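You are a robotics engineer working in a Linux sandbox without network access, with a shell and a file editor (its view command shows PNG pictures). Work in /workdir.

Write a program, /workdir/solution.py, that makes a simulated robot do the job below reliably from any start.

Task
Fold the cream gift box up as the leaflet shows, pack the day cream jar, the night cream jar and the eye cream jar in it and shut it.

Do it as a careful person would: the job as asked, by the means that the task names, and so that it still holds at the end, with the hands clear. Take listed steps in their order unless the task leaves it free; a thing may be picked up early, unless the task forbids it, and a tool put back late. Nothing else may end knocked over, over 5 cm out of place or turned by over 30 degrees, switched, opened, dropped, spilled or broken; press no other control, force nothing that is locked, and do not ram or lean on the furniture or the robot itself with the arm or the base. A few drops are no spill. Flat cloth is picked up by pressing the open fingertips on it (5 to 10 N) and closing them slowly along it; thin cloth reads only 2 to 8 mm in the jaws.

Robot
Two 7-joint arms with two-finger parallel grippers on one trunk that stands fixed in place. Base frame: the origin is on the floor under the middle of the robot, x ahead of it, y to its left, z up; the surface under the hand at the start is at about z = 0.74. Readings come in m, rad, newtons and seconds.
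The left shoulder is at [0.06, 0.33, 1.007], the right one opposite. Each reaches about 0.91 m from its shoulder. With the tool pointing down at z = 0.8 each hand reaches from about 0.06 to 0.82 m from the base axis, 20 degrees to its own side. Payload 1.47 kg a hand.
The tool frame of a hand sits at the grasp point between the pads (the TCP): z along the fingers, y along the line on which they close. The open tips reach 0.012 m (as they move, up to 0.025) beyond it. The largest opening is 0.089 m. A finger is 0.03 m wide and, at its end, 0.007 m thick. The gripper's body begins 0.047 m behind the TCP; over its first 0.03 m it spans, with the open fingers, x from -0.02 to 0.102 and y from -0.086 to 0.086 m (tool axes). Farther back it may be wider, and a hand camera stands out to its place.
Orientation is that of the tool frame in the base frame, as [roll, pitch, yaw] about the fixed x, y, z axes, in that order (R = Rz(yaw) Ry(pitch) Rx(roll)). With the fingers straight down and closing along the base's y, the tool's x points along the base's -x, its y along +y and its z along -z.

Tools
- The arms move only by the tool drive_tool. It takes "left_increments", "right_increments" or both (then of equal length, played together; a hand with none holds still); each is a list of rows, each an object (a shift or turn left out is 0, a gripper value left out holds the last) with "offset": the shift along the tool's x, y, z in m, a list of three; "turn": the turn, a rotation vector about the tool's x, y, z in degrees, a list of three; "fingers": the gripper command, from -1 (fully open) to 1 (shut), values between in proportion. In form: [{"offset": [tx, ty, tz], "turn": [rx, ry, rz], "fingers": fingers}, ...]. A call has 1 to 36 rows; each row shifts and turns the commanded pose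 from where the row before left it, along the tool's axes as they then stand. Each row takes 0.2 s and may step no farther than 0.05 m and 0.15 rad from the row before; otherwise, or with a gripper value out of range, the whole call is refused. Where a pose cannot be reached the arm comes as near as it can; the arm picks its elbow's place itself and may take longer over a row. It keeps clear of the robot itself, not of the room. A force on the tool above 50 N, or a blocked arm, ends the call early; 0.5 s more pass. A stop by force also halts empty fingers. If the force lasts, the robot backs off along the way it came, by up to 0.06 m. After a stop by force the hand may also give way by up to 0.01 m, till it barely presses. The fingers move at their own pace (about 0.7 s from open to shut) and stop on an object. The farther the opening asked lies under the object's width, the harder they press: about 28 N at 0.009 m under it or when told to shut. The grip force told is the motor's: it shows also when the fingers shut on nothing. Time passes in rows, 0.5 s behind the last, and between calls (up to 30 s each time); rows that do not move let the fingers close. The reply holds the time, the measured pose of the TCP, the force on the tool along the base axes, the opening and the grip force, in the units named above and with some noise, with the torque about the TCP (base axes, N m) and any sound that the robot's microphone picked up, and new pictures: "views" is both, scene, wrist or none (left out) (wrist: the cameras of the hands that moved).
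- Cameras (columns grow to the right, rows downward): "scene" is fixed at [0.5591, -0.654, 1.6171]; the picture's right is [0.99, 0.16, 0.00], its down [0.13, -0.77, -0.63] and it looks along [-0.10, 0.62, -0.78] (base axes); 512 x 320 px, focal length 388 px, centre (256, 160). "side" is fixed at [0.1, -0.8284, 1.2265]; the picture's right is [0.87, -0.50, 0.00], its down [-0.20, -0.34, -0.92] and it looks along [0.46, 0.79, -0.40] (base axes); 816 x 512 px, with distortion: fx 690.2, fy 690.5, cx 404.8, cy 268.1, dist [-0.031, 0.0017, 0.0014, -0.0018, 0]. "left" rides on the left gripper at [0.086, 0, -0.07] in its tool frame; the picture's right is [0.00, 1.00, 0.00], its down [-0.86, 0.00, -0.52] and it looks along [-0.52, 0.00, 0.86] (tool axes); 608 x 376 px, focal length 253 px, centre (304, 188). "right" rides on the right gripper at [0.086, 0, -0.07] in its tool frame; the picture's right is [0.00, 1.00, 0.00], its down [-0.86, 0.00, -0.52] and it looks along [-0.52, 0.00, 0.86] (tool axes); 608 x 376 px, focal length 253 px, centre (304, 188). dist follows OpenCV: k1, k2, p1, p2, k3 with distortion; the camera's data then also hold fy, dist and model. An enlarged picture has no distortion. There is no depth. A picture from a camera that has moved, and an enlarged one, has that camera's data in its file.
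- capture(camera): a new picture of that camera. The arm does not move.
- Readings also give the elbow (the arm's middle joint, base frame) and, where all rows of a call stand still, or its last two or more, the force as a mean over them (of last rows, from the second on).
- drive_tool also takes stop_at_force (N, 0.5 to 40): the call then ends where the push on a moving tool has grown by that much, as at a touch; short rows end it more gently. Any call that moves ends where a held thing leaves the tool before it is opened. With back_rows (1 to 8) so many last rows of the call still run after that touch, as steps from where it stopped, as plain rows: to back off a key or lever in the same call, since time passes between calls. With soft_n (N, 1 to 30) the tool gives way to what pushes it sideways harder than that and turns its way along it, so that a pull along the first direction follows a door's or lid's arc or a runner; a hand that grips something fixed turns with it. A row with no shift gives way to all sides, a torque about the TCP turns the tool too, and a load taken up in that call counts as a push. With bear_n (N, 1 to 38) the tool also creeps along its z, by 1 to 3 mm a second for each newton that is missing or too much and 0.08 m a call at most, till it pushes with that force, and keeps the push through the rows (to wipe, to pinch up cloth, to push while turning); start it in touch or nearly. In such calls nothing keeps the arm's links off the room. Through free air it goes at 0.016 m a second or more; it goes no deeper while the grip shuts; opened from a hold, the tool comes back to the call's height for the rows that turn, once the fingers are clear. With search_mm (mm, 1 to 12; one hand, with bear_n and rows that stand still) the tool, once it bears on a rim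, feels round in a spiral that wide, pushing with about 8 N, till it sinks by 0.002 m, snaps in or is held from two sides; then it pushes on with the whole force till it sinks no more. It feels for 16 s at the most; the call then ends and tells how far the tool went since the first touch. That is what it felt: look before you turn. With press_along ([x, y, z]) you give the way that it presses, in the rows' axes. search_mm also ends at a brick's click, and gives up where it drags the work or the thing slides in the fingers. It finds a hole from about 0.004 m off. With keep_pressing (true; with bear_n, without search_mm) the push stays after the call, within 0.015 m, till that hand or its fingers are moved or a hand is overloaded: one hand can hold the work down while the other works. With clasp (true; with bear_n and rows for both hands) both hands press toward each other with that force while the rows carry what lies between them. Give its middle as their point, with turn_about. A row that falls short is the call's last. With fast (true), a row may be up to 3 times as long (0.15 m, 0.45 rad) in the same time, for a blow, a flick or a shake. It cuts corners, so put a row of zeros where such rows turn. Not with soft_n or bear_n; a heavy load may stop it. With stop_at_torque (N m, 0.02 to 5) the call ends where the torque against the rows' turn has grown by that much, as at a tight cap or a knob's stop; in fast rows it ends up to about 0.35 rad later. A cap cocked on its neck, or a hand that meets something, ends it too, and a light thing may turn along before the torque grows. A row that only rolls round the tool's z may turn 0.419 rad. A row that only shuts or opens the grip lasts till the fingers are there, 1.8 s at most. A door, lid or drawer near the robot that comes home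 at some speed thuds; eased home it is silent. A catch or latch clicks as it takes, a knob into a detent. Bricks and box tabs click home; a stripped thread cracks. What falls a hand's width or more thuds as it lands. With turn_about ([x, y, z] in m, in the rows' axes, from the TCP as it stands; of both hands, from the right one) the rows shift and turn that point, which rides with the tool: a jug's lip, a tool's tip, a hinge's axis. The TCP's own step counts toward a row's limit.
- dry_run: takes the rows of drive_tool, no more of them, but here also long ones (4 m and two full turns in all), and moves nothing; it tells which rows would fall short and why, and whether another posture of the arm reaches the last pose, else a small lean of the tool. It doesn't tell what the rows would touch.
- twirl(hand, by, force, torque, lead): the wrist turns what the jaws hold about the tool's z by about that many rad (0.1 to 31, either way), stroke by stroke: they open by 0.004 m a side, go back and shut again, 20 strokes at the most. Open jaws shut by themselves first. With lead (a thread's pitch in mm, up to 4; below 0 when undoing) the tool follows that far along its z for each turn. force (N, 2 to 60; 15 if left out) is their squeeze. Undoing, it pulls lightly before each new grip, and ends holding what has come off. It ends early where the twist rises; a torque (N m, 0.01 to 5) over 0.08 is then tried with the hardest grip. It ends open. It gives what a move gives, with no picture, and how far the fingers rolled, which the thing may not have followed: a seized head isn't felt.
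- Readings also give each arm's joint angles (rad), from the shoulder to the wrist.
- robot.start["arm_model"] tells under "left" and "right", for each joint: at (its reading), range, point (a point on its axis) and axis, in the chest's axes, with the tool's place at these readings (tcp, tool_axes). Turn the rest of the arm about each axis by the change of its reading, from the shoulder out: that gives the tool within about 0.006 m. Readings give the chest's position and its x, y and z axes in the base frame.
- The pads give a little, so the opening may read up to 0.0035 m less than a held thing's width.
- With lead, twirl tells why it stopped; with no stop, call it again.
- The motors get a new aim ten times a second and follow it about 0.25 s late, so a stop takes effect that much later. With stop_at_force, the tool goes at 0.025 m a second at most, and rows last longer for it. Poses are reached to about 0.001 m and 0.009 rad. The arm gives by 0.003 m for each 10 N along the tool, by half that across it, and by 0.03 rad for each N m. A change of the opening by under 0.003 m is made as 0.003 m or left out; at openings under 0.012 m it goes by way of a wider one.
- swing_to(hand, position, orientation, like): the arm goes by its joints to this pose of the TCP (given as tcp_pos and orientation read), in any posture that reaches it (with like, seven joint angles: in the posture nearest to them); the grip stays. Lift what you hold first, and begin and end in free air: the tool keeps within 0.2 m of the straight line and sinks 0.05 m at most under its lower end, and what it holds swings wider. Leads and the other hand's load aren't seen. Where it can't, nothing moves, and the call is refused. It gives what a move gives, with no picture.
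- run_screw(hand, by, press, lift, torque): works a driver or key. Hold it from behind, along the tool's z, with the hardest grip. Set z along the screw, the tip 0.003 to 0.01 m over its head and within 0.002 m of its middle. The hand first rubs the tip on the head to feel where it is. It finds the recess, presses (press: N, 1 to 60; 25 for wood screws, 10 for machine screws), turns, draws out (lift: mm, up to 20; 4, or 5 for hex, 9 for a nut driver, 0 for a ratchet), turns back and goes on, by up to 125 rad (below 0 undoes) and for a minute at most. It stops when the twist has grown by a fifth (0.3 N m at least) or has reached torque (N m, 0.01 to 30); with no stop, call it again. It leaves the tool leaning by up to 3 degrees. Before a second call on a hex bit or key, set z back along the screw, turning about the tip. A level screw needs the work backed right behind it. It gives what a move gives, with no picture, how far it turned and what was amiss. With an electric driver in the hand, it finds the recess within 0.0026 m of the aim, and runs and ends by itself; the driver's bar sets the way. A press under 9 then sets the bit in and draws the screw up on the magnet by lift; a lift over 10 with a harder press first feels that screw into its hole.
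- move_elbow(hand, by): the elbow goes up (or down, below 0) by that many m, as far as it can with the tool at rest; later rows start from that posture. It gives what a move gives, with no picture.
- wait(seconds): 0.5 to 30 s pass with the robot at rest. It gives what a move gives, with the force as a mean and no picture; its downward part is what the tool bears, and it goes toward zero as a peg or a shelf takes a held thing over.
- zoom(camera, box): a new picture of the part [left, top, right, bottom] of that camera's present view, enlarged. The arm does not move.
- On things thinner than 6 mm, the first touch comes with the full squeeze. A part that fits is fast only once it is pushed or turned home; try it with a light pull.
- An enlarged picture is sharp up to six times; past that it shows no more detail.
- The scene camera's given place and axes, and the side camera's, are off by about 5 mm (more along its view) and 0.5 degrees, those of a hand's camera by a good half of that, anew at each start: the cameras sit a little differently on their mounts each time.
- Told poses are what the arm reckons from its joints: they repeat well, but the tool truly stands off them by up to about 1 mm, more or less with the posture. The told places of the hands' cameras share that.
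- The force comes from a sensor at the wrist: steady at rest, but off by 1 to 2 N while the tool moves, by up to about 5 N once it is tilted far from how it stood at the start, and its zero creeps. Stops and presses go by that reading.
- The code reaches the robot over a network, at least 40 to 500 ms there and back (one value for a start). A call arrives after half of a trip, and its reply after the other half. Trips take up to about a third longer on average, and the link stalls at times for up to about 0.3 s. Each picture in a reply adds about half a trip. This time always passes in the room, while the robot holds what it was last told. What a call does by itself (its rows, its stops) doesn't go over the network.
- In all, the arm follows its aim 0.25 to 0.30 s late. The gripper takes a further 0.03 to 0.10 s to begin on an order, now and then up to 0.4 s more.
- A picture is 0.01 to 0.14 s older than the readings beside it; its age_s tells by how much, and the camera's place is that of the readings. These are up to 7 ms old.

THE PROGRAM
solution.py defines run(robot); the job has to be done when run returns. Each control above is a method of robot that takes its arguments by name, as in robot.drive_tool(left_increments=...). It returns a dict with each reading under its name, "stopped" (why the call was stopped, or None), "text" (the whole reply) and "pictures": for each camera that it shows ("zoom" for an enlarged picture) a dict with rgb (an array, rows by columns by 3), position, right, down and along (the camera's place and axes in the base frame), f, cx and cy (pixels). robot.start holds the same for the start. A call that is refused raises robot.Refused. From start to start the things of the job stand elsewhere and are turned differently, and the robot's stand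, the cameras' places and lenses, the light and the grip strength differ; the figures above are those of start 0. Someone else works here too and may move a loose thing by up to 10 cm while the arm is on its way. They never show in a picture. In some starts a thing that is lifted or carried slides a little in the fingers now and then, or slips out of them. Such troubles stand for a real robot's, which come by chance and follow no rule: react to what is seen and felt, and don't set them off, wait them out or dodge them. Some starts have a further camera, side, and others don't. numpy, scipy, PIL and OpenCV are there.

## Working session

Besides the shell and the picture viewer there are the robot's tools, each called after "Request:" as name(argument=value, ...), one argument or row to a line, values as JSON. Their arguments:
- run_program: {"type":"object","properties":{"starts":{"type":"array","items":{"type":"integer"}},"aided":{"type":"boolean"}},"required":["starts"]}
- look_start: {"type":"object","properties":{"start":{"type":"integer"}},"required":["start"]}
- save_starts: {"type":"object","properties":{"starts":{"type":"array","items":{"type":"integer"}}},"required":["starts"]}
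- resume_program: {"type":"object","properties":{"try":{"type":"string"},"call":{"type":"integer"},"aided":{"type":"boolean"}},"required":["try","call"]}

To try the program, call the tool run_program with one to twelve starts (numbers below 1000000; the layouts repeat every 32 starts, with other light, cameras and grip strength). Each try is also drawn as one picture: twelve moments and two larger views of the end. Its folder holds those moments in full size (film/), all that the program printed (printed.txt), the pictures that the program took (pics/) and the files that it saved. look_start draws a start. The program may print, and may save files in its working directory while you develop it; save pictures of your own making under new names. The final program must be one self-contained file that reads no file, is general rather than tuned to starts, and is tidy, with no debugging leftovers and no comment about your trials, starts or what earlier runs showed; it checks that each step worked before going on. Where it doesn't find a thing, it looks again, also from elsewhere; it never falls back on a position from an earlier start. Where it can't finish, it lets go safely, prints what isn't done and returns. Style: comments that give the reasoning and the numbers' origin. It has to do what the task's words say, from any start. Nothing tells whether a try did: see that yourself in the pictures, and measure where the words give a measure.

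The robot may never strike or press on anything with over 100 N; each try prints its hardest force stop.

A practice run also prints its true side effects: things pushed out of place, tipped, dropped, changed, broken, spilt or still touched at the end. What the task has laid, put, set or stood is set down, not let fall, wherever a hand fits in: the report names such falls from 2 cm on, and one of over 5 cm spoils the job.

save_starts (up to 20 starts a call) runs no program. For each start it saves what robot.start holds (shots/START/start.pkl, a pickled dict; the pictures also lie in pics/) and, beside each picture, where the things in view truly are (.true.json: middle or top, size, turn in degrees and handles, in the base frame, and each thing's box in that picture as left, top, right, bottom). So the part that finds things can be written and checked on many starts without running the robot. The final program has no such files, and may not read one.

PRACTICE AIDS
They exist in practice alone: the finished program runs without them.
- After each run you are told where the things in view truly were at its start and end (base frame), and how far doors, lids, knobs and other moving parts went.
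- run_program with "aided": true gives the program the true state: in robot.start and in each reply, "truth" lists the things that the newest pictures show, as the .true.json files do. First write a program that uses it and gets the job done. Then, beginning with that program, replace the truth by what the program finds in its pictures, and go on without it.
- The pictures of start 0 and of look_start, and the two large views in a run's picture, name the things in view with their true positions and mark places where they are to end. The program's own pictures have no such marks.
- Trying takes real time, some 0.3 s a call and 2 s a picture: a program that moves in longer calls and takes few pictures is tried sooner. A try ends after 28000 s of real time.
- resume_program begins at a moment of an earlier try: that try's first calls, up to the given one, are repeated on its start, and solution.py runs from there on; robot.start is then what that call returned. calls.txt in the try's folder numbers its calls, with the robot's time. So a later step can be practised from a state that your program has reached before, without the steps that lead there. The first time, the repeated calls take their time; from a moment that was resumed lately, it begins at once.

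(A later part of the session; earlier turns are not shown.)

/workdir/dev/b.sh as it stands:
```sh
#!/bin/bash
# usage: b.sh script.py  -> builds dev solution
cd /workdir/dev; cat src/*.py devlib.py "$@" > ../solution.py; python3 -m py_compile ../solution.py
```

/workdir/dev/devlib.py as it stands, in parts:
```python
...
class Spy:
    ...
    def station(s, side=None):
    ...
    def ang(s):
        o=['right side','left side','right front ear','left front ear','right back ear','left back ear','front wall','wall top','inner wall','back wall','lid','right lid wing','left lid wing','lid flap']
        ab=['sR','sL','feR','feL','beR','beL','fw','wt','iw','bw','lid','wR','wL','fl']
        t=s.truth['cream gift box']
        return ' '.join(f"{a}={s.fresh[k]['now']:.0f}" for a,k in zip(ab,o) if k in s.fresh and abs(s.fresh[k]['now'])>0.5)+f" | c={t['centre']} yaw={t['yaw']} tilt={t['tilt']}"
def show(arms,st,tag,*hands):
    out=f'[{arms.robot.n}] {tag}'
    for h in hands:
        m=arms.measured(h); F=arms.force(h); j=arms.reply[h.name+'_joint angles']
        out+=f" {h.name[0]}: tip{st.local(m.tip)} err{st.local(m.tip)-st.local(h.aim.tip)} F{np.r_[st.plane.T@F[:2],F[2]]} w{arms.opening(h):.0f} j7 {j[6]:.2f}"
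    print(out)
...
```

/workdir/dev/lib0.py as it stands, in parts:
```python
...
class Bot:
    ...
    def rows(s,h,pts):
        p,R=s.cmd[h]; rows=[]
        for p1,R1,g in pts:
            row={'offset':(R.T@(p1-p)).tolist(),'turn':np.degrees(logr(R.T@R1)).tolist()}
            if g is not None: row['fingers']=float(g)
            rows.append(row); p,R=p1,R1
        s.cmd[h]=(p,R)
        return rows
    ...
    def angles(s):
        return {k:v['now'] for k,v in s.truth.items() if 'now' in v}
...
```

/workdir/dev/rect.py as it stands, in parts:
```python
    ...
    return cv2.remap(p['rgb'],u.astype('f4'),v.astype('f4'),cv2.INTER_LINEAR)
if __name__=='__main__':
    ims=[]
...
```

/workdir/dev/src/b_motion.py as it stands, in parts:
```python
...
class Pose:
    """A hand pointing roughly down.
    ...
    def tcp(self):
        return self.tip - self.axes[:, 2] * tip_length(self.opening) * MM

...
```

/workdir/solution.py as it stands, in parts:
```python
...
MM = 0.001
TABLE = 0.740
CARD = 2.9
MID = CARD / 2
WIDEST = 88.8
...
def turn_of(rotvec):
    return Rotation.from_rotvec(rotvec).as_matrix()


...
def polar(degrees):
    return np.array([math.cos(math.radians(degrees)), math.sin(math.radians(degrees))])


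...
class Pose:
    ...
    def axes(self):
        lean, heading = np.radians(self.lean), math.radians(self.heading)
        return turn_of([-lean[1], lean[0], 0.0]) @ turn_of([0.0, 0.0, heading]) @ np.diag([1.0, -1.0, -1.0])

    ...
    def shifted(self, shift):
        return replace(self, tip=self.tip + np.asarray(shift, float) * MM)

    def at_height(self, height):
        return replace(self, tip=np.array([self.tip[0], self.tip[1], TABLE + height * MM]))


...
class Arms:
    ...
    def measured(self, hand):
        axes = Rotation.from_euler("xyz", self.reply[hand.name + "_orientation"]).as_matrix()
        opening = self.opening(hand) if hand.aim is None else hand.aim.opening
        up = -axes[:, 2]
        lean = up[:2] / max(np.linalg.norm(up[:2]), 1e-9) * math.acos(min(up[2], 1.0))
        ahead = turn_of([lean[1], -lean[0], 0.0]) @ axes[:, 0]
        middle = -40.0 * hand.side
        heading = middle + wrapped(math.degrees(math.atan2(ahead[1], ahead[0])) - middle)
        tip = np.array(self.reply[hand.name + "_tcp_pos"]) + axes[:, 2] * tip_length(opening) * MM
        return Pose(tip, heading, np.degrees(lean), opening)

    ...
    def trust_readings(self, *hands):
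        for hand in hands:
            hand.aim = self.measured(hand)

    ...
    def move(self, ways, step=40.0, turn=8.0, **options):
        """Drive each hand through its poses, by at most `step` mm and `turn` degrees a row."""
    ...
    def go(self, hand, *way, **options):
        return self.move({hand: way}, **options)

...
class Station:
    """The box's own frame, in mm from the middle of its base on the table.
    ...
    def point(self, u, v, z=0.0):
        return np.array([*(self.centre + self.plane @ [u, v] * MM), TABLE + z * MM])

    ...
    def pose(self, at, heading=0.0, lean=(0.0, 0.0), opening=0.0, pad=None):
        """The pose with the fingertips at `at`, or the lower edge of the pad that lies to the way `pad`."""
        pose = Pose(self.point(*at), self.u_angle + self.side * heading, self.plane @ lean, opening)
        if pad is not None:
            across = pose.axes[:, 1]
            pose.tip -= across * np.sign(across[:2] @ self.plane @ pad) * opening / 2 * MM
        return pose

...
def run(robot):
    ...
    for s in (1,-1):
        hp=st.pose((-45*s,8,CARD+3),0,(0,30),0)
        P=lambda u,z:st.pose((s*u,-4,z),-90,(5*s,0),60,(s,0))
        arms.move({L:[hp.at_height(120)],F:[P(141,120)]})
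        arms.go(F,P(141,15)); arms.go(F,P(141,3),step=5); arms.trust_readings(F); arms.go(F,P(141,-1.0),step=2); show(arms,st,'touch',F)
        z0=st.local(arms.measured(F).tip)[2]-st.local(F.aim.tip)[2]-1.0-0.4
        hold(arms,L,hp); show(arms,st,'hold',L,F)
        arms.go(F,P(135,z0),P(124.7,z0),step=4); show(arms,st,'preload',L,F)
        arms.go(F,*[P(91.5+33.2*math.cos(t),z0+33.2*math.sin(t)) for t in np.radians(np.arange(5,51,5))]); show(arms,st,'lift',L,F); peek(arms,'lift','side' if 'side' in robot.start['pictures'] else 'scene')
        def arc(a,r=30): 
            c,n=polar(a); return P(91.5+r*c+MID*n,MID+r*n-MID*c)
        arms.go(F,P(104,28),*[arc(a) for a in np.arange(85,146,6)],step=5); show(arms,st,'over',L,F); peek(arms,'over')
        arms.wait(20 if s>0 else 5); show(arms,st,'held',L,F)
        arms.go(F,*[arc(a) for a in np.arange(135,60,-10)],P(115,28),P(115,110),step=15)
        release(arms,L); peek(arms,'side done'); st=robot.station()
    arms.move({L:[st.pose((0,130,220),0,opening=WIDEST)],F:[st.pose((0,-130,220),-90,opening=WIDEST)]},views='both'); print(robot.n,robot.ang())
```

Request:
run_program(
  starts=[29],
  aided=true,
)

```text
start 29: the program ran to its end; ended at 107 s after 43 calls; force stops 5, the hardest at 62 N; side effects: none; picture: runs/014_start29/film.png
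truly, at the start (base frame, m): cream gift box middle [0.596, -0.028, 0.741], turned 12.0 degrees; day cream jar middle [0.49, 0.246, 0.752], turned -63.0 degrees; cream gift box inside top [0.596, -0.026, 0.743], turned 12.0 degrees; night cream jar middle [0.597, -0.283, 0.752], turned 97.0 degrees; eye cream jar middle [0.718, -0.28, 0.752], turned -36.0 degrees; cream gift box left front ear middle [0.502, -0.129, 0.741], turned to -0.0 degrees (shut 90.0, open 0.0); cream gift box left lid wing middle [0.464, 0.102, 0.741], turned to 0.0 degrees (shut 90.0, open 0.0); cream gift box inner wall middle [0.622, -0.153, 0.741], turned to 0.0 degrees (shut 90.0, open 0.0); cream gift box lid flap middle [0.551, 0.187, 0.741], turned to 0.0 degrees (shut 90.0, open 0.0); cream gift box wall top middle [0.617, -0.129, 0.741], turned to -0.0 degrees (shut 90.0, open 0.0); cream gift box lid middle [0.565, 0.12, 0.741], turned to -0.0 degrees (shut 90.0, open 0.0); cream gift box left back ear middle [0.47, 0.025, 0.741], turned to 0.0 degrees (shut 90.0, open 0.0); cream gift box front wall middle [0.612, -0.104, 0.741], turned to -0.0 degrees (shut 90.0, open 0.0); cream gift box back wall middle [0.58, 0.049, 0.741], turned to -0.0 degrees (shut 90.0, open 0.0); cream gift box left side middle [0.485, -0.051, 0.741], turned to 0.0 degrees (shut 90.0, open 0.0); cream gift box right lid wing middle [0.665, 0.144, 0.741], turned to 0.0 degrees (shut 90.0, open 0.0)
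truly, at the end (base frame, m): cream gift box middle [0.541, -0.037, 0.742], turned -1.0 degrees; day cream jar middle [0.49, 0.246, 0.752], turned -63.0 degrees; cream gift box inside top [0.541, -0.036, 0.743], turned -1.0 degrees; night cream jar middle [0.597, -0.283, 0.752], turned 97.0 degrees; eye cream jar middle [0.718, -0.28, 0.752], turned -36.0 degrees; cream gift box lid middle [0.542, 0.114, 0.742], turned to 0.0 degrees (shut 90.0, open 0.0); cream gift box inner wall middle [0.539, -0.165, 0.742], turned to -0.0 degrees (shut 90.0, open 0.0); cream gift box wall top middle [0.539, -0.14, 0.742], turned to -0.0 degrees (shut 90.0, open 0.0); cream gift box back wall middle [0.541, 0.041, 0.742], turned to 0.0 degrees (shut 90.0, open 0.0); cream gift box right back ear middle [0.637, 0.039, 0.763], turned to -1.1 degrees (shut 90.0, open 0.0); cream gift box front wall middle [0.54, -0.115, 0.742], turned to 0.0 degrees (shut 90.0, open 0.0); cream gift box right front ear middle [0.635, -0.119, 0.763], turned to -1.1 degrees (shut 90.0, open 0.0); cream gift box lid flap middle [0.543, 0.183, 0.742], turned to -0.0 degrees (shut 90.0, open 0.0); cream gift box left lid wing middle [0.44, 0.118, 0.742], turned to 0.0 degrees (shut 90.0, open 0.0); cream gift box right lid wing middle [0.645, 0.115, 0.742], turned to 0.0 degrees (shut 90.0, open 0.0); cream gift box left front ear middle [0.427, -0.116, 0.742], turned to 0.1 degrees (shut 90.0, open 0.0)
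truly, parts that move: cream gift box left front ear turns from 90 (shut) to 0 (open) degrees: -0 at the start, -0 to 0.1 on the way, 0.1 at the end; cream gift box left lid wing turns from 90 (shut) to 0 (open) degrees: 0 at the start, 0 to 0 on the way, 0 at the end; cream gift box inner wall turns from 90 (shut) to 0 (open) degrees: 0 at the start, 0 to 0 on the way, -0 at the end; cream gift box lid flap turns from 90 (shut) to 0 (open) degrees: 0 at the start, 0 to 0 on the way, -0 at the end; cream gift box wall top turns from 90 (shut) to 0 (open) degrees: -0 at the start, -0 to -0 on the way, -0 at the end; cream gift box lid turns from 90 (shut) to 0 (open) degrees: -0 at the start, -0 to -0 on the way, 0 at the end; cream gift box left back ear turns from 90 (shut) to 0 (open) degrees: 0 at the start, 0 to 0.1 on the way, 0.1 at the end; cream gift box front wall turns from 90 (shut) to 0 (open) degrees: -0 at the start, -0 to -0 on the way, 0 at the end
5.5] err[1.6 1.  3. ] F[3.4 0.7 4.3] w62 j7 2.66
[20] over: sR=135 feR=-1 beR=-1 | c=[0.54, -0.038, 0.741] yaw=-1.0 tilt=0
[21] held l: tip[-43.1   4.3   3.7] err[ 1.9 -3.7 -3.7] F[-6.1  2.6 20.8] w0 j7 -0.32 r: tip[39.3 -3.3 25. ] err[1.4 0.7 2.5] F[3.3 0.1 4.4] w62 j7 2.66
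[25] side done: sR=81 feR=-1 beR=-1 | c=[0.54, -0.036, 0.741] yaw=-1.0 tilt=0
  STOP call 26 stopped in row 4 (left hand): the force on the tool passed its limit at 58 N (the readings are from after the stop) (hand on the other arm); the commanded pose is now the measured one
  STOP call 27 stopped in row 5 (right hand): the force on the tool passed its limit at 62 N (the readings are from after the stop) (hand on the other arm); the commanded pose is now the measured one
  STOP call 29 stopped in row 5 (right hand): the force on the tool passed its limit at 50 N (the readings are from after the stop) (hand on the other arm); the commanded pose is now the measured one
[29] touch r: tip[-88.   -2.3  12.4] err[0. 0. 0.] F[-0.3  1.3  0.3] w54 j7 2.94
  STOP call 30 stopped in row 3 (left hand): the force on the tool passed its limit at 53 N (the readings are from after the stop); the commanded pose is now the measured one
  STOP call 31 stopped in row 8 (left hand): the force on the tool passed its limit at 55 N (the readings are from after the stop); the commanded pose is now the measured one
[32] hold l: tip[-161.8   31.9  -32.1] err[ 0.3  0.6 -1.2] F[-10.7   4.8  24.1] w0 j7 -0.22 r: tip[-86.8  -4.9  11.4] err[ 1.1 -2.7 -1. ] F[-0.3 -0.3  0. ] w51 j7 2.96
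[33] preload l: tip[-161.2   31.7  -32.3] err[ 0.9  0.4 -1.3] F[-10.7   5.2  24.3] w0 j7 -0.26 r: tip[-91.3  -6.2   6.8] err[ 3.5 -2.2  5.6] F[ 2.2 -5.6 14.9] w52 j7 2.99
[34] lift l: tip[-161.8   31.9  -32.1] err[ 0.3  0.6 -1.2] F[-11.4   4.6  25.4] w0 j7 -0.22 r: tip[-82.2  -6.3  26.5] err[ 0.8 -2.3 -0.1] F[-0.1 -0.2 -0.3] w51 j7 2.96
[35] lift: sR=81 feR=-1 | c=[0.541, -0.037, 0.742] yaw=-1.0 tilt=0
[36] over l: tip[-161.8   31.9  -32.1] err[ 0.3  0.6 -1.2] F[-10.6   4.1  23.5] w0 j7 -0.22 r: tip[-37.5  -6.3  22.9] err[ 0.4 -2.3  0.5] F[-0.1 -0.3 -0.1] w51 j7 2.88
[37] over: sR=81 feR=-1 beR=-1 | c=[0.541, -0.037, 0.742] yaw=-1.0 tilt=0
[38] held l: tip[-161.8   31.9  -32.1] err[ 0.3  0.6 -1.2] F[-10.5   4.   23.3] w0 j7 -0.22 r: tip[-37.6  -6.6  23. ] err[ 0.3 -2.6  0.6] F[-0.1 -0.3  0. ] w51 j7 2.88
[42] side done: sR=81 feR=-1 | c=[0.541, -0.037, 0.742] yaw=-1.0 tilt=0
43 feR=-1 beR=-1 | c=[0.541, -0.037, 0.742] yaw=-1.0 tilt=0
```

```bash
cd /workdir; head -14 runs/014_start29/printed.txt; ls runs/014_start29/film runs/014_start29/pics
```

```text
[1] up l: tip[ -0.3 215.6 202.9] err[-0.3  0.5  0.3] F[0.1 0.3 0.2] w60 j7 0.39 r: tip[   0.  -124.3  202.5] err[ 0.  -0.2 -0.1] F[0.4 0.2 0. ] w60 j7 0.30
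[3] low l: tip[ -0.2 215.3   5.7] err[0. 0. 0.] F[0.  0.  0.2] w60 j7 0.24 r: tip[  -0.3 -123.1    5.8] err[0. 0. 0.] F[ 0.1 -0.   0. ] w60 j7 0.43
[4] touch l: tip[  0.2 215.    3.1] err[ 0.2 -0.1  1.5] F[-1.1  0.3  4. ] w60 j7 0.25 r: tip[   0.7 -124.     3.3] err[0.7 0.1 1.7] F[-1.5 -0.6  3.6] w60 j7 0.44
{<<run_path>.Hand object at 0x7f1286bf1a90>: np.float64(0.4579681832034286), <<run_path>.Hand object at 0x7f128721b890>: np.float64(0.6614726778140243)}
[5] clasp l: tip[  0.3 206.6   3. ] err[ 0.3  1.9 -0. ] F[-0.1  3.4  1.3] w61 j7 0.27 r: tip[   0.5 -116.7    2.9] err[ 0.5 -3.  -0.3] F[-0.9 -4.5  3.3] w60 j7 0.46
[6] moved l: tip[  0.6 206.8   2.9] err[ 0.6  2.2 -0.1] F[0.4 3.9 0.8] w61 j7 0.10 r: tip[   1.4 -116.4    2.8] err[ 1.4 -2.8 -0.4] F[ 1.6 -3.5  2.3] w60 j7 0.71
 | c=[0.54, -0.034, 0.741] yaw=0.0 tilt=0
[12] touch r: tip[112.2  -3.7   3.3] err[1.1 0.3 1.7] F[-0.4 -1.   2.7] w60 j7 2.46
[15] hold l: tip[-42.1   6.2   3.6] err[ 2.9 -1.8 -3.8] F[-6.1  4.6 21.2] w0 j7 -0.32 r: tip[112.2  -3.7   3.2] err[1.1 0.3 1.6] F[-0.6 -0.6  3.2] w60 j7 2.45
[16] preload l: tip[-43.8   4.8   3.9] err[ 1.2 -3.2 -3.5] F[-7.7  4.3 22.1] w0 j7 -0.32 r: tip[102.4  -7.1   4.6] err[ 7.6 -3.1  1.8] F[13.  -0.7  0.8] w63 j7 2.51
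[17] lift l: tip[-43.9   4.8   3.9] err[ 1.1 -3.2 -3.5] F[-7.6  3.9 21.6] w0 j7 -0.32 r: tip[89.7 -6.8 32.4] err[ 6.7 -2.8  4.1] F[ 8.9 -2.3  4.6] w63 j7 2.54
[18] lift: sR=45 | c=[0.54, -0.038, 0.741] yaw=-1.0 tilt=0
[19] over l: tip[-43.7   4.7   4. ] err[ 1.3 -3.3 -3.4] F[-7.4  3.7 21.7] w0 j7 -0.32 r: tip[39.5 -3.  25.5] err[1.6 1.  3. ] F[3.4 0.7 4.3] w62 j7 2.66
[20] over: sR=135 feR=-1 beR=-1 | c=[0.54, -0.038, 0.741] yaw=-1.0 tilt=0
runs/014_start29/film:
00_0s.png
01_12s.png
02_19s.png
03_30s.png
04_41s.png
05_66s.png
06_68s.png
07_84s.png
08_92s.png
09_104s.png
10_104s.png
11_107s.png

runs/014_start29/pics:
000_left.json
000_left.png
000_right.json
000_right.png
000_scene.json
000_scene.png
000_side.json
000_side.png
001_left.json
001_left.png
001_right.json
001_right.png
001_scene.json
001_scene.png
009_left.json
009_left.png
009_right.json
009_right.png
009_scene.json
009_scene.png
022_side.json
022_side.png
024_scene.json
024_scene.png
031_scene.json
031_scene.png
044_side.json
044_side.png
046_scene.json
046_scene.png
053_scene.json
053_scene.png
054_left.json
054_left.png
054_right.json
054_right.png
054_scene.json
054_scene.png
```

View /workdir/runs/014_start29/film.png

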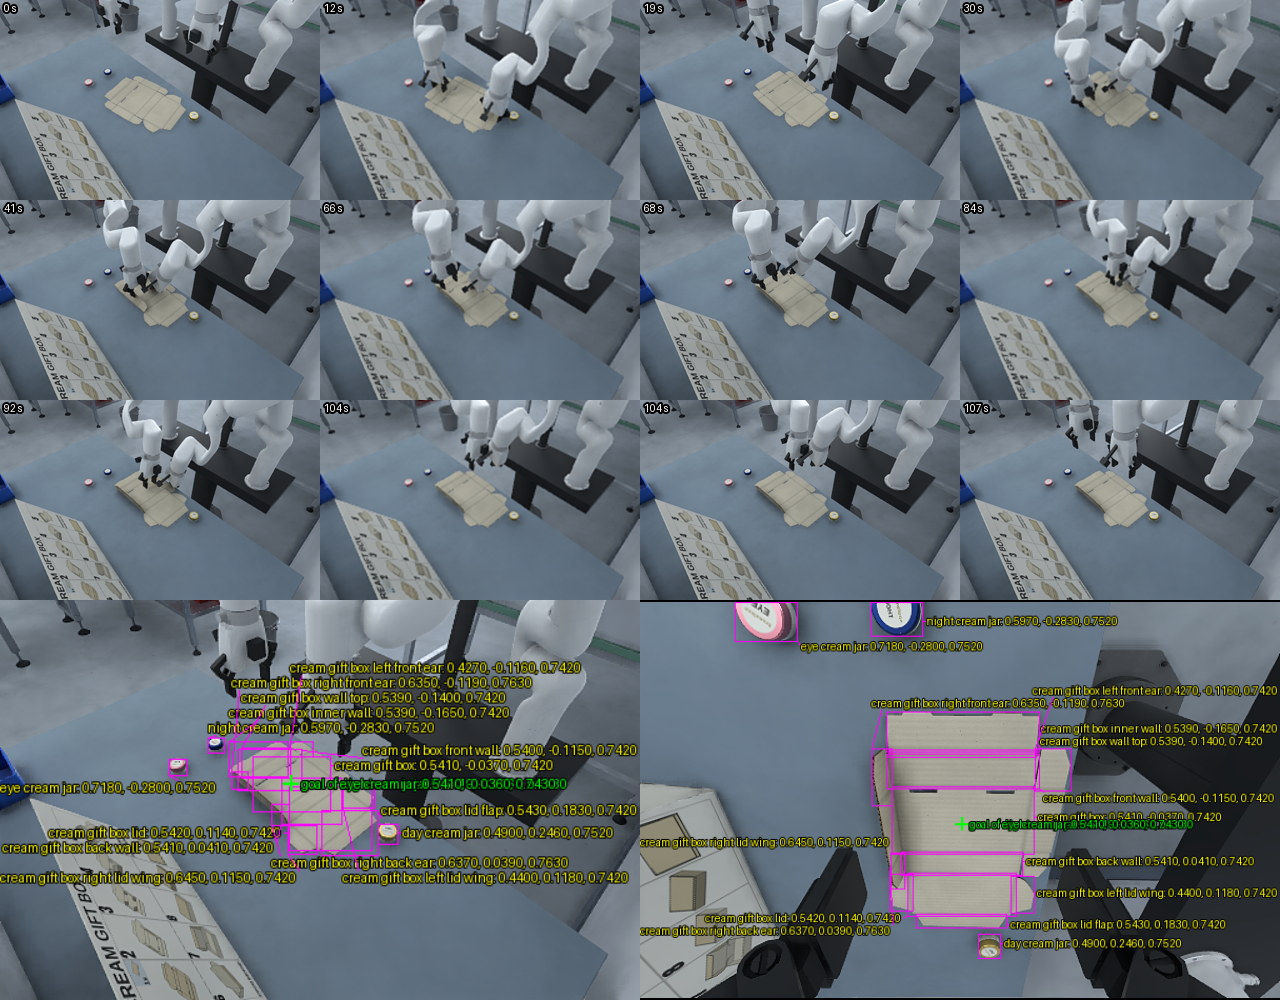

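```bash
cd /workdir/dev; cat > src/c_box.py <<'E'


def _mirrored(half):
    return half + [(-u, v) for u, v in reversed(half)]


def _cut_pattern():
    """name -> (parent, a point of the crease, the way outward, outline), measured on the flat blank (mm)."""
    panels = {
        "base": (None, None, None, _mirrored([(91.5, -56.5), (91.5, 56.5)])),
        "front": ("base", (0, -56.5), (0, -1), _mirrored([(92, -99.6), (92, -56.5)])),
        "rim": ("front", (0, -99.6), (0, -1), _mirrored([(92, -106.5), (92, -99.6)])),
        "inner": ("rim", (0, -106.5), (0, -1),
                  _mirrored([(32.5, -146), (34, -149), (65.5, -149), (67, -146), (85, -146), (88, -106.5)])),
        "back": ("base", (0, 56.5), (0, 1), _mirrored([(91.5, 56.5), (91.5, 99.6)])),
        "lid": ("back", (0, 99.6), (0, 1), _mirrored([(87, 99.6), (87, 202.7)])),
        "flap": ("lid", (0, 202.7), (0, 1), _mirrored([(82, 202.7), (70, 237)])),
    }
    halves = {
        "side": ("base", (91.5, 0), (1, 0), [(91.5, -53.2), (134.7, -53.2), (134.7, 53.2), (91.5, 53.2)]),
        "front ear": ("side", (0, -53.2), (0, -1), [(95, -53.2), (95, -108), (123, -108), (133, -89), (133, -53.2)]),
        "back ear": ("side", (0, 53.2), (0, 1), [(95, 53.2), (133, 53.2), (133, 84), (123, 103.4), (95, 103.4)]),
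        "wing": ("lid", (87, 0), (1, 0), [(87, 106), (92.5, 107), (98, 110), (106, 118), (114, 130), (121, 144),
                                          (121, 182), (87, 195)]),
    }
    for end, sign in END.items():
        for name, (parent, crease, way, outline) in halves.items():
            panels[f"{end} {name}"] = (f"{end} side" if parent == "side" else parent, (sign * crease[0], crease[1]),
                                       (sign * way[0], way[1]), [(sign * u, v) for u, v in outline][::sign])
    return panels


END = {"far": 1, "near": -1}
PANELS = _cut_pattern()


def _crease_turn(name, degrees):
    _, crease, way, _ = PANELS[name]
    matrix, pivot = np.eye(4), np.array([*crease, MID])
    matrix[:3, :3] = turn_of(np.array([way[1], -way[0], 0.0]) * math.radians(degrees))
    matrix[:3, 3] = pivot - matrix[:3, :3] @ pivot
    return matrix


def folded(angles):
    """name -> the 4x4 map from the flat blank to the folded box. "tilt" rears the tray up about the back crease."""
    maps = {"base": _crease_turn("back", -angles.get("tilt", 0.0))}
    for name, (parent, *_) in PANELS.items():
        if parent:
            maps[name] = maps[parent] @ _crease_turn(name, angles.get(name, 0.0))
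    return maps
E
cat > mock.py <<'E'
"""Kinematic mock: runs ../solution.py (dev build) and prints clearances."""
import numpy as np, sys, math, itertools, runpy
from scipy.spatial.transform import Rotation as Rot
def tl(w): return float(np.interp(w,[0,22,44,60,75,88.8],[24.3,24.7,23.5,20.8,17.0,12.3]))
def boxes(w):
    t=tl(w); B={}
    for s in(1,-1):
        def Y(a,b): return sorted((s*a,s*b))
        B[f'plate{s}']=((-15,15),Y(w/2,w/2+6.3),(t-40,t))
        B[f'rib{s}']=((-7.5,7.5),Y(w/2,w/2+13.5),(t-40,t-8.5))
        B[f'carrier{s}']=((-10,10),Y(w/2+3,w/2+22),(t-54,t-38))
        B[f'carrier2{s}']=((-10,10),Y(w/2+10,w/2+33),(t-68,t-52))
        B[f'knuckle{s}']=((-14,14),Y(20,max(51,w/2+42)),(-95,t-68))
    B['body']=((-25,36),(-51,51),(-110,-46)); B['top']=((-38,38),(-38,38),(-150,-110))
    B['cam']=((70,102),(-16,16),(-86,-54)); B['brack']=((30,75),(-6,6),(-108,-78)); B['block']=((-53,-32),(-15,15),(-113,-75))
    B['wrist']=((-42,42),(-42,42),(-290,-150))
    return {k:np.array(v,float) for k,v in B.items()}
def edgepts(b,d=7):
    P=[]
    for ax in range(3):
        o=[i for i in range(3) if i!=ax]; n=max(2,int((b[ax,1]-b[ax,0])/d)+1)
        for i,j in itertools.product((0,1),(0,1)):
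            q=np.zeros((n,3)); q[:,ax]=np.linspace(*b[ax],n); q[:,o[0]]=b[o[0],i]; q[:,o[1]]=b[o[1],j]; P.append(q)
    return np.vstack(P)
def sdf(P,b):
    q=np.abs(P-b.mean(1))-(b[:,1]-b[:,0])/2
    return np.linalg.norm(np.maximum(q,0),axis=1)+np.minimum(q.max(1),0)
def handdist(A,B):
    best=(1e9,)
    for (pa,Ra,wa),(pb,Rb,wb),flip in((A,B,0),(B,A,1)):
        ba=boxes(wa); names=[];P=[]
        for k,b in ba.items(): e=edgepts(b,12); P.append(e); names+=[k]*len(e)
        P=((np.vstack(P)@Ra.T+pa*1000)-pb*1000)@Rb
        for k,b in boxes(wb).items():
            d=sdf(P,b); i=d.argmin()
            if d[i]<best[0]: best=(d[i],)+((names[i],k) if not flip else (k,names[i]))
    return best
class Refused(Exception): pass
class Mock:
    Refused=Refused
    def __init__(s,G,centre=(0.55,0.0),yaw=0):
        s.G=G; s.n=0; s.t=0; s.centre=centre; s.yaw=yaw; s.angles={}; s.verbose=False
        s.H={h:[np.array([0.42,0.18*k,1.05]),np.diag([-1.,1,-1]),88.8] for h,k in(('left',1),('right',-1))}
        s.start=s.rep()
    def rep(s):
        r={'stopped':None,'text':'','pictures':{},'time_s':s.t}
        for h,(p,R,w) in s.H.items():
            r[h+'_tcp_pos']=p.copy(); r[h+'_orientation']=Rot.from_matrix(R).as_euler('xyz'); r[h+'_width']=w/1000; r[h+'_force']=[0,0,0]; r[h+'_joint angles']=[0]*7
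        r['truth']=[{'name':'cream gift box','centre':[*s.centre,0.741],'yaw':s.yaw,'tilt':0}]
        return r
    def card(s):
        import cv2
        G=s.G; st=G['Station'](s.centre,G['wrapped'](s.yaw+90),1 if G['wrapped'](s.yaw+90)>0 else -1); M=G['folded'](s.angles); P=[];N=[]
        for k,(_,_,_,o) in G['PANELS'].items():
            o=np.array(o,float)
            for a,b in zip(o,np.roll(o,-1,0)):
                for t in np.linspace(0,1,int(np.linalg.norm(b-a)/5)+2):
                    q=M[k]@np.r_[a+(b-a)*t,1.45,1]; P.append(st.point(*q[:3])*1000); N.append(k)
        return np.array(P),N
    def drive_tool(s,left_increments=None,right_increments=None,**kw):
        s.n+=1; rows={'left':left_increments,'right':right_increments}; n=len(left_increments or right_increments); assert n<=36
        best=(1e9,); low=(1e9,); cb=(1e9,); reach=0; CP,CN=s.card()
        for i in range(n):
            for h,rs in rows.items():
                if not rs: continue
                r=rs[i]; p,R,w=s.H[h]; tn=np.radians(r['turn'])
                assert np.linalg.norm(r['offset'])<=0.05 and np.linalg.norm(tn)<=0.15,(s.n,r)
                s.H[h]=p,R,w=[p+R@r['offset'],R@Rot.from_rotvec(tn).as_matrix(),(1-r['fingers'])*44.4 if 'fingers' in r else w]
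                reach=max(reach,np.linalg.norm((p-R[:,2]*.247)[:2]-[0.06,0.33 if h=='left' else -0.33]))
                for k,b in boxes(w).items():
                    if k[:3] in('pla','rib'): continue
                    z=(np.array(list(itertools.product(*b)))@R.T)[:,2].min()+p[2]*1000-740
                    low=min(low,(z,h,k))
                    d=sdf((CP-p*1000)@R,b); j=d.argmin(); cb=min(cb,(d[j]-1.5,h,k,CN[j]))
            best=min(best,handdist(s.H['left'],s.H['right']))
        s.t+=0.2*n+0.8
        if s.verbose or best[0]<25 or low[0]<15 or cb[0]<8 or reach>0.69:
            f=lambda t:f'{t[0]:.0f} '+'/'.join(t[1:])
            print(f'   call {s.n} rows {n}: hands {f(best)} | table {f(low)} | card {f(cb)} | reach {reach:.3f}')
        return s.rep()
    def wait(s,seconds): s.n+=1; s.t+=seconds; return s.rep()
    def capture(s,camera): s.n+=1; return s.rep()
    def zoom(s,**k): s.n+=1; return s.rep()
if __name__=='__main__':
    G=runpy.run_path('/workdir/solution.py'); m=Mock(G,yaw=float(sys.argv[1]) if len(sys.argv)>1 else 0); G['run'](m); print('time',m.t)
E
cat >> devlib.py <<'E'
def nominal(arms,**a):
    r=arms.robot.r
    if hasattr(r,'angles'): r.angles.update({k.replace('_',' '):v for k,v in a.items()})
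def ismock(arms): return hasattr(arms.robot.r,'angles')
_show,_peek=show,peek
def show(arms,*a):
    if not ismock(arms): _show(arms,*a)
    else: print(arms.robot.n,a[1])
def peek(arms,tag,cam=None):
    if not ismock(arms): _peek(arms,tag,cam or ('side' if 'side' in arms.robot.start['pictures'] else 'scene'))
    else: arms.robot.capture(camera='x')
E
cat > steps.py <<'E'
class Job:
    def __init__(self, robot):
        self.arms = Arms(robot)
        self.box = robot.station()
        self.L, self.F = (self.arms.left, self.arms.right)[::self.box.side]

    def look(self, tag=''):
        arms, box = self.arms, self.box
        goals = {self.L: box.pose((30, 170, 215), 0, opening=WIDEST), self.F: box.pose((30, -130, 215), 0, opening=WIDEST)}
        arms.move({h: [self.in_lane(h, h.aim)] for h in goals})
        arms.move({h: [goals[h]] for h in goals}, views='both')
        arms.trust_readings(*goals)
        if not ismock(arms):
            if 'side' in arms.robot.start['pictures']: arms.robot.capture(camera='side')
            T = dict(arms.robot.truth)
            arms.robot.fresh = {k: v for k, v in T.items()}
            print(f'[{arms.robot.n}] LOOK', tag, arms.robot.ang())
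        self.box = arms.robot.station(box.side)

    def in_lane(self, hand, pose):
        tip = pose.tip.copy()
        tip[1] = hand.side * max(hand.side * tip[1], hand.side * self.box.centre[1] + 0.13)
        tip[2] = max(tip[2], TABLE + 0.13)
        return replace(pose, tip=tip)

    def hover(self, goals, z=110):
        self.arms.move({h: [self.in_lane(h, p)] for h, p in goals.items()})
        self.arms.move({h: [p.at_height(z)] for h, p in goals.items()})

    def hold(self, hand, pose, newtons=22):
        arms = self.arms
        arms.go(hand, pose.shifted([0, 0, 12]), pose.shifted([0, 0, 6]), pose.shifted([0, 0, 1.5]))
        down = (pose.axes.T @ [0, 0, -1]).tolist()
        arms.go(hand, *[hand.aim] * 8, bear_n=newtons, press_along=down, keep_pressing=True)

    def release(self, hand, z=110):
        arms = self.arms
        arms.go(hand, hand.aim.shifted([0, 0, 16]), step=4)
        arms.trust_readings(hand)
        arms.go(hand, hand.aim.at_height(z))

    def touch_table(self, hand, pose):
        """Set a pad down; returns how far above its aim the table really is (mm)."""
        arms = self.arms
        arms.go(hand, pose.shifted([0, 0, 14]), pose.shifted([0, 0, 7]), pose.shifted([0, 0, 3]))
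        arms.trust_readings(hand)
        arms.go(hand, pose.shifted([0, 0, -1]), step=2)
        return (arms.measured(hand).tip[2] - pose.tip[2]) / MM if not ismock(arms) else 0.5

    def lift(self, worker, holder, hp, pad, length, preload, top=50):
        """pad(r, z): pose with the pad r mm outward of the crease. Returns how far out the crease really is."""
        arms, box = self.arms, self.box
        self.hover({holder: hp, worker: pad(length + 7, 0)})
        self.hold(holder, hp); show(arms, box, 'hold', holder)
        z0 = self.touch_table(worker, pad(length + 7, 0)) - 0.4
        arms.go(worker, pad(length, z0), pad(length - 6, z0), step=4); show(arms, box, 'edge', holder, worker)
        out = pad(1, 0).tip - pad(0, 0).tip
        off = (arms.measured(worker).tip - pad(length, 0).tip) @ out / (out @ out) + 1.0
        if ismock(arms): off = 0
        r = length - preload
        arms.go(worker, pad(off + r, z0), step=3); show(arms, box, f'preload off={off:.1f}', holder, worker)
        arms.go(worker, *[pad(off + r * polar(a)[0], z0 + r * polar(a)[1]) for a in np.arange(5, top + 1, 5)]); show(arms, box, 'lifted', holder, worker)
        return off

    def fold_side(self, end):
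        arms, box, s = self.arms, self.box, END[end]
        hp = box.pose((-48 * s, 10, CARD), 0 if s < 0 else -180, (-8 * s, 25), 0)
        pad = lambda r, z: box.pose((s * (91.5 + r), 4, z), 90, (5 * s, 0), 60, (s, 0))
        off = self.lift(self.F, self.L, hp, pad, 43.2, 10)
        def arc(a, r=30):
            c, n = polar(a)
            return pad(off + r * c + MID * n, MID + r * n - MID * c)
        arms.go(self.F, pad(off + 12, 28), *[arc(a) for a in np.arange(85, 152, 6)], step=5); show(arms, box, 'over', self.L, self.F); peek(arms, 'over')
        arms.wait(15)
        arms.go(self.F, *[arc(a) for a in np.arange(135, 60, -10)], pad(24, 28), pad(24, 110), step=15)
        self.release(self.L); nominal(arms, **{end + '_side': 80})

    def fold_ears(self, which):
        arms, box = self.arms, self.box
        k = -1 if which == 'front' else 1
        worker, holder = (self.F, self.L)[::-k]
        hp = box.pose((0, -30 * k, CARD), -90 * k if False else 0, (0, -32 * k), 0)
        for end, s in END.items():
            def peg(a, r=33):
                c, n = polar(a)
                along, normal = np.array([-s * n, k * c]), np.array([s * c, k * n])
                clear = 15 * abs(c) + 8 * abs(n) + MID
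                u, v = np.array([s * 93, k * 53.2]) + r * along + clear * normal
                return box.pose((u, v, 5.5), 0, (0, 10 * k), 0)
            start = peg(-20)
            if s > 0:
                self.hover({holder: hp, worker: start}); self.hold(holder, hp, 15); show(arms, box, 'hold', holder)
            else:
                arms.go(worker, self.in_lane(worker, worker.aim), self.in_lane(worker, start), start.at_height(110))
            arms.go(worker, start.at_height(20), start)
            arms.go(worker, *[peg(a) for a in np.arange(-10, 171, 10)]); show(arms, box, 'ear', holder, worker); peek(arms, 'ear')
            arms.go(worker, *[peg(a) for a in np.arange(150, 60, -15)], peg(65).at_height(110)); nominal(arms, **{f'{end}_{which}_ear': 85})
        self.release(holder)
E
cat > f2.py <<'E'
def clasp(job,goal):
    arms,st,L,F=job.arms,job.box,job.L,job.F
    def ends(st,gap,z):
        return {L:[st.pose((0,237+gap,z),0,(0,5),60,(0,1))],F:[st.pose((0,-146-gap,z),0,(0,-5),60,(0,-1))]}
    arms.move(ends(st,8,100))
    z={h:job.touch_table(h,ends(st,8,0)[h][0]) for h in (L,F)}
    def ends2(st,gap): return {h:ends(st,gap,z[h]-0.1)[h] for h in(L,F)}
    arms.move(ends2(st,-2.5),step=2); show(arms,st,'clasp',L,F)
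    W=[ends2(Station(st.centre+(goal.centre-st.centre)*t,st.lid_angle+(goal.lid_angle-st.lid_angle)*t,st.side),-2.5) for t in np.linspace(0,1,15)[1:]]
    arms.move({h:[w[h][0] for w in W] for h in(L,F)}); show(arms,goal,'moved',L,F)
    arms.move(ends2(goal,5),step=4); arms.move(ends(goal,5,100)); job.box=goal
def run(robot):
    job=Job(Spy(robot)); job.look()
    clasp(job,Station((0.57,-0.04*job.box.side),90*job.box.side,job.box.side)); job.look()
    for e in END: job.fold_side(e); job.look(e)
    for w in('front','back'): job.fold_ears(w); job.look(w)
E
./b.sh steps.py f2.py; time python3 mock.py
```

```text
8 clasp
9 moved
   call 15 rows 4: hands 62 block/knuckle-1 | table 133 left/carrier1 | card 131 left/carrier1/base | reach 0.709
17 hold
   call 18 rows 5: hands 61 block/knuckle-1 | table 39 right/carrier1 | card 40 right/carrier1/far side | reach 0.709
   call 19 rows 2: hands 62 block/knuckle-1 | table 35 right/carrier1 | card 36 right/carrier1/far side | reach 0.709
   call 20 rows 4: hands 50 block/knuckle-1 | table 35 right/carrier1 | card 35 right/carrier1/far side | reach 0.706
20 edge
   call 21 rows 2: hands 46 block/knuckle-1 | table 36 right/carrier1 | card 34 right/carrier1/far side | reach 0.696
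21 preload off=0.0
   call 22 rows 10: hands 35 block/knuckle-1 | table 39 right/carrier1 | card 37 right/carrier1/far side | reach 0.694
22 lifted
   call 23 rows 15: hands 2 block/body | table 53 right/carrier1 | card 50 right/carrier1/base | reach 0.679
23 over
   call 26 rows 15: hands 7 block/body | table 60 right/carrier1 | card 57 right/carrier1/base | reach 0.686
   call 33 rows 5: hands 60 block/knuckle1 | table 28 left/carrier-1 | card 5 left/body/far back ear | reach 0.610
   call 34 rows 8: hands 82 wrist/knuckle1 | table 28 left/carrier-1 | card 5 left/body/far back ear | reach 0.610
34 hold
37 edge
38 preload off=0.0
39 lifted
   call 40 rows 15: hands 2 block/body | table 53 right/carrier-1 | card 50 right/carrier-1/base | reach 0.545
40 over
   call 43 rows 15: hands 7 block/body | table 60 right/carrier-1 | card 57 right/carrier-1/base | reach 0.541
   call 44 rows 4: hands 57 top/knuckle1 | table 32 left/carrier-1 | card 6 left/body/far back ear | reach 0.610
51 hold
   call 53 rows 19: hands 14 body/body | table 39 right/carrier1 | card -0 right/carrier-1/far front ear | reach 0.638
53 ear
   call 55 rows 9: hands 21 body/body | table 39 right/carrier1 | card 22 right/carrier1/far front ear | reach 0.604
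   call 58 rows 19: hands 14 body/body | table 39 right/carrier1 | card -0 right/carrier-1/near front ear | reach 0.496
58 ear
   call 60 rows 9: hands 21 body/body | table 39 right/carrier1 | card 22 right/carrier1/near front ear | reach 0.496
68 hold
   call 70 rows 19: hands 14 body/body | table 39 left/carrier-1 | card 1 left/carrier1/far back ear | reach 0.638
70 ear
   call 72 rows 9: hands 21 body/body | table 39 left/carrier-1 | card 22 left/carrier-1/far back ear | reach 0.604
   call 75 rows 19: hands 14 body/body | table 39 left/carrier-1 | card 1 left/carrier1/near back ear | reach 0.496
75 ear
   call 77 rows 9: hands 21 body/body | table 39 left/carrier-1 | card 22 left/carrier-1/near back ear | reach 0.496
time 192.99999999999991
real	0m8.020s
user	0m8.004s
sys	0m0.072s
```

```bash
cd /workdir/dev; python3 - <<'E'
s=open('steps.py').read()
s=s.replace("hp = box.pose((-48 * s, 10, CARD), 0 if s < 0 else -180, (-8 * s, 25), 0)","hp = box.pose((-42 * s, 8, CARD), 0 if s < 0 else -180, (-8 * s, 25), 0)")
s=s.replace("pad = lambda r, z: box.pose((s * (91.5 + r), 4, z), 90, (5 * s, 0), 60, (s, 0))","pad = lambda r, z, lean=5: box.pose((s * (91.5 + r), 2, z), 90, (lean * s, 0), 60, (s, 0))")
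s=s.replace("return pad(off + r * c + MID * n, MID + r * n - MID * c)","return pad(off + r * c + MID * n, MID + r * n - MID * c, np.interp(a, [85, 140], [5, 25]))")
s=s.replace("hp = box.pose((0, -30 * k, CARD), -90 * k if False else 0, (0, -32 * k), 0)","hp = box.pose((0, -35 * k, CARD), 0, (0, -33 * k), 0)")
s=s.replace("return box.pose((u, v, 5.5), 0, (0, 10 * k), 0)","return box.pose((u, v, 6), 0, (0, 12 * k), 0)")
open('steps.py','w').write(s)
E
./b.sh steps.py f2.py; python3 mock.py | grep call
```

```text
   call 15 rows 4: hands 56 block/knuckle-1 | table 133 left/carrier1 | card 131 left/carrier1/base | reach 0.708
   call 18 rows 5: hands 55 block/knuckle-1 | table 39 right/carrier1 | card 40 right/carrier1/far side | reach 0.708
   call 19 rows 2: hands 56 block/knuckle-1 | table 35 right/carrier1 | card 36 right/carrier1/far side | reach 0.708
   call 20 rows 4: hands 45 block/knuckle-1 | table 35 right/carrier1 | card 35 right/carrier1/far side | reach 0.705
   call 21 rows 2: hands 41 block/knuckle-1 | table 36 right/carrier1 | card 34 right/carrier1/far side | reach 0.695
   call 22 rows 10: hands 30 block/knuckle-1 | table 39 right/carrier1 | card 37 right/carrier1/far side | reach 0.693
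   call 23 rows 15: hands 22 block/knuckle-1 | table 42 right/carrier1 | card 41 right/carrier1/base | reach 0.725
   call 26 rows 15: hands 22 block/knuckle-1 | table 50 right/carrier1 | card 49 right/carrier1/base | reach 0.720
   call 40 rows 15: hands 22 block/knuckle1 | table 42 right/carrier-1 | card 41 right/carrier-1/base | reach 0.521
   call 43 rows 15: hands 22 block/knuckle1 | table 50 right/carrier-1 | card 49 right/carrier-1/base | reach 0.521
   call 53 rows 19: hands 22 body/body | table 39 right/carrier1 | card 1 right/carrier-1/far front ear | reach 0.635
   call 58 rows 19: hands 22 body/body | table 39 right/carrier1 | card 1 right/carrier-1/near front ear | reach 0.492
   call 70 rows 19: hands 22 body/body | table 39 left/carrier-1 | card 2 left/carrier1/far back ear | reach 0.635
   call 75 rows 19: hands 22 body/body | table 39 left/carrier-1 | card 2 left/carrier1/near back ear | reach 0.492
```

```bash
cd /workdir/dev; python3 - <<'E'
s=open('steps.py').read()
s=s.replace("pad = lambda r, z, lean=5: box.pose((s * (91.5 + r), 2, z), 90, (lean * s, 0), 60, (s, 0))","pad = lambda r, z, k=0: box.pose((s * (91.5 + r), 2, z), 90, ((5 + 13 * k) * s, -10 * k), 60, (s, 0))")
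s=s.replace("np.interp(a, [85, 140], [5, 25]))","np.interp(a, [80, 140], [0, 1]))")
open('steps.py','w').write(s)
E
./b.sh steps.py f2.py; python3 mock.py | grep -E "call (23|40)"
```

```text
   call 23 rows 15: hands 20 block/body | table 44 right/carrier1 | card 42 right/carrier1/far side | reach 0.678
   call 40 rows 15: hands 20 block/body | table 44 right/carrier-1 | card 42 right/carrier-1/near side | reach 0.514
```

Request:
run_program(
  starts=[29],
  aided=true,
)

```text
start 29: the program crashed; ended at 50 s after 24 calls; force stops 0; side effects: trial box is still touched; trial box right side is still touched; picture: runs/015_start29/film.png
truly, at the start (base frame, m): cream gift box middle [0.596, -0.028, 0.741], turned 12.0 degrees; day cream jar middle [0.49, 0.246, 0.752], turned -63.0 degrees; cream gift box inside top [0.596, -0.026, 0.743], turned 12.0 degrees; night cream jar middle [0.597, -0.283, 0.752], turned 97.0 degrees; eye cream jar middle [0.718, -0.28, 0.752], turned -36.0 degrees; cream gift box left front ear middle [0.502, -0.129, 0.741], turned to -0.0 degrees (shut 90.0, open 0.0); cream gift box left lid wing middle [0.464, 0.102, 0.741], turned to 0.0 degrees (shut 90.0, open 0.0); cream gift box inner wall middle [0.622, -0.153, 0.741], turned to 0.0 degrees (shut 90.0, open 0.0); cream gift box lid flap middle [0.551, 0.187, 0.741], turned to 0.0 degrees (shut 90.0, open 0.0); cream gift box wall top middle [0.617, -0.129, 0.741], turned to -0.0 degrees (shut 90.0, open 0.0); cream gift box lid middle [0.565, 0.12, 0.741], turned to -0.0 degrees (shut 90.0, open 0.0); cream gift box left back ear middle [0.47, 0.025, 0.741], turned to 0.0 degrees (shut 90.0, open 0.0); cream gift box front wall middle [0.612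, -0.104, 0.741], turned to -0.0 degrees (shut 90.0, open 0.0); cream gift box back wall middle [0.58, 0.049, 0.741], turned to -0.0 degrees (shut 90.0, open 0.0); cream gift box left side middle [0.485, -0.051, 0.741], turned to 0.0 degrees (shut 90.0, open 0.0); cream gift box right lid wing middle [0.665, 0.144, 0.741], turned to 0.0 degrees (shut 90.0, open 0.0)
truly, at the end (base frame, m): cream gift box middle [0.569, -0.043, 0.741], turned -2.0 degrees; day cream jar middle [0.49, 0.246, 0.752], turned -63.0 degrees; cream gift box inside top [0.569, -0.042, 0.743], turned -2.0 degrees; night cream jar middle [0.597, -0.283, 0.752], turned 97.0 degrees; eye cream jar middle [0.718, -0.28, 0.752], turned -36.0 degrees; cream gift box right side middle [0.644, -0.046, 0.756], turned to 137.5 degrees (shut 90.0, open 0.0); cream gift box back wall middle [0.571, 0.035, 0.741], turned to 0.2 degrees (shut 90.0, open 0.0); cream gift box left back ear middle [0.458, 0.038, 0.742], turned to 0.2 degrees (shut 90.0, open 0.0); cream gift box right front ear middle [0.643, -0.126, 0.758], turned to -5.3 degrees (shut 90.0, open 0.0); cream gift box left side middle [0.455, -0.04, 0.742], turned to 0.2 degrees (shut 90.0, open 0.0); cream gift box right back ear middle [0.648, 0.032, 0.758], turned to -5.2 degrees (shut 90.0, open 0.0); cream gift box front wall middle [0.566, -0.122, 0.742], turned to 0.1 degrees (shut 90.0, open 0.0); cream gift box lid middle [0.574, 0.108, 0.742], turned to -0.1 degrees (shut 90.0, open 0.0); cream gift box wall top middle [0.565, -0.146, 0.742], turned to -0.0 degrees (shut 90.0, open 0.0); cream gift box left lid wing middle [0.471, 0.114, 0.742], turned to 0.0 degrees (shut 90.0, open 0.0); cream gift box inner wall middle [0.564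, -0.171, 0.742], turned to -0.0 degrees (shut 90.0, open 0.0)
truly, parts that move: cream gift box left front ear turns from 90 (shut) to 0 (open) degrees: -0 at the start, -0 to -0 on the way, -0 at the end; cream gift box left lid wing turns from 90 (shut) to 0 (open) degrees: 0 at the start, 0 to 0 on the way, 0 at the end; cream gift box inner wall turns from 90 (shut) to 0 (open) degrees: 0 at the start, 0 to 0 on the way, -0 at the end; cream gift box lid flap turns from 90 (shut) to 0 (open) degrees: 0 at the start, 0 to 0 on the way, -0 at the end; cream gift box wall top turns from 90 (shut) to 0 (open) degrees: -0 at the start, -0 to -0 on the way, -0 at the end; cream gift box lid turns from 90 (shut) to 0 (open) degrees: -0 at the start, -0.1 to 0.1 on the way, -0.1 at the end; cream gift box left back ear turns from 90 (shut) to 0 (open) degrees: 0 at the start, 0 to 0.2 on the way, 0.2 at the end; cream gift box front wall turns from 90 (shut) to 0 (open) degrees: -0 at the start, -0 to 0.1 on the way, 0.1 at the end
8 clasp
9 moved
  TEXT call 15 right hand out of reach, approached as far as the arm can: row 3 (row 3: joint 1 at its end (1 is at the shoulder); short by 0.005 m and 0.0 rad)
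17 hold
20 edge
21 preload off=0.0
22 lifted
23 over
Traceback (most recent call last):
  File "solution.py", line 399, in run
    for e in END: job.fold_side(e); job.look(e)
                  ~~~~~~~~~~~~~^^^
  File "solution.py", line 359, in fold_side
    arms.go(self.F, pad(off + 12, 28), *[arc(a) for a in np.arange(85, 152, 6)], step=5); show(arms, box, 'over', self.L, self.F); peek(arms, 'over')
                                                                                                                                   ~~~~^^^^^^^^^^^^^^
  File "solution.py", line 286, in peek
    else: arms.robot.capture(camera='x')
          ~~~~~~~~~~~~~~~~~~^^^^^^^^^^^^
  File "solution.py", line 252, in f
    return s.note(getattr(s.r,k)(**kw))
                  ~~~~~~~~~~~~~~^^^^^^
Refused: no such camera
```

```bash
cd /workdir/dev; python3 - <<'E'
s=open('devlib.py').read()
s=s.replace("if hasattr(r,'angles'):","if ismock(arms):").replace("return hasattr(arms.robot.r,'angles')","return type(arms.robot.r).__name__=='Mock'")
s=s.replace("j7 {j[6]:.2f}","J[{' '.join(f'{q:.1f}' for q in j)}]")
open('devlib.py','w').write(s)
s=open('f2.py').read()
s=s.replace("job=Job(Spy(robot)); job.look()","job=Job(Spy(robot)); unwind(job.arms); job.look(); show(job.arms,job.box,'look',job.L,job.F)")
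s='''def unwind(arms):
    for h in arms.hands:
        p=Pose(np.array([0.56,0.2*h.side,1.0]),0.0,np.zeros(2),WIDEST)
        if ismock(arms): arms.go(h,p); continue
        arms.reply=arms.robot.swing_to(hand=h.name,position=p.tcp.tolist(),orientation=Rotation.from_matrix(p.axes).as_euler('xyz').tolist(),like=[0.25,0.15,0,1.9,0,1.7,0.25])
        arms.trust_readings(h); print(arms.reply['time_s'],arms.reply[h.name+'_joint angles'],arms.reply[h.name+'_elbow'].__repr__())
'''+s
open('f2.py','w').write(s)
E
./b.sh steps.py f2.py; python3 mock.py | tail -1
```

```text
time 200.59999999999997
```

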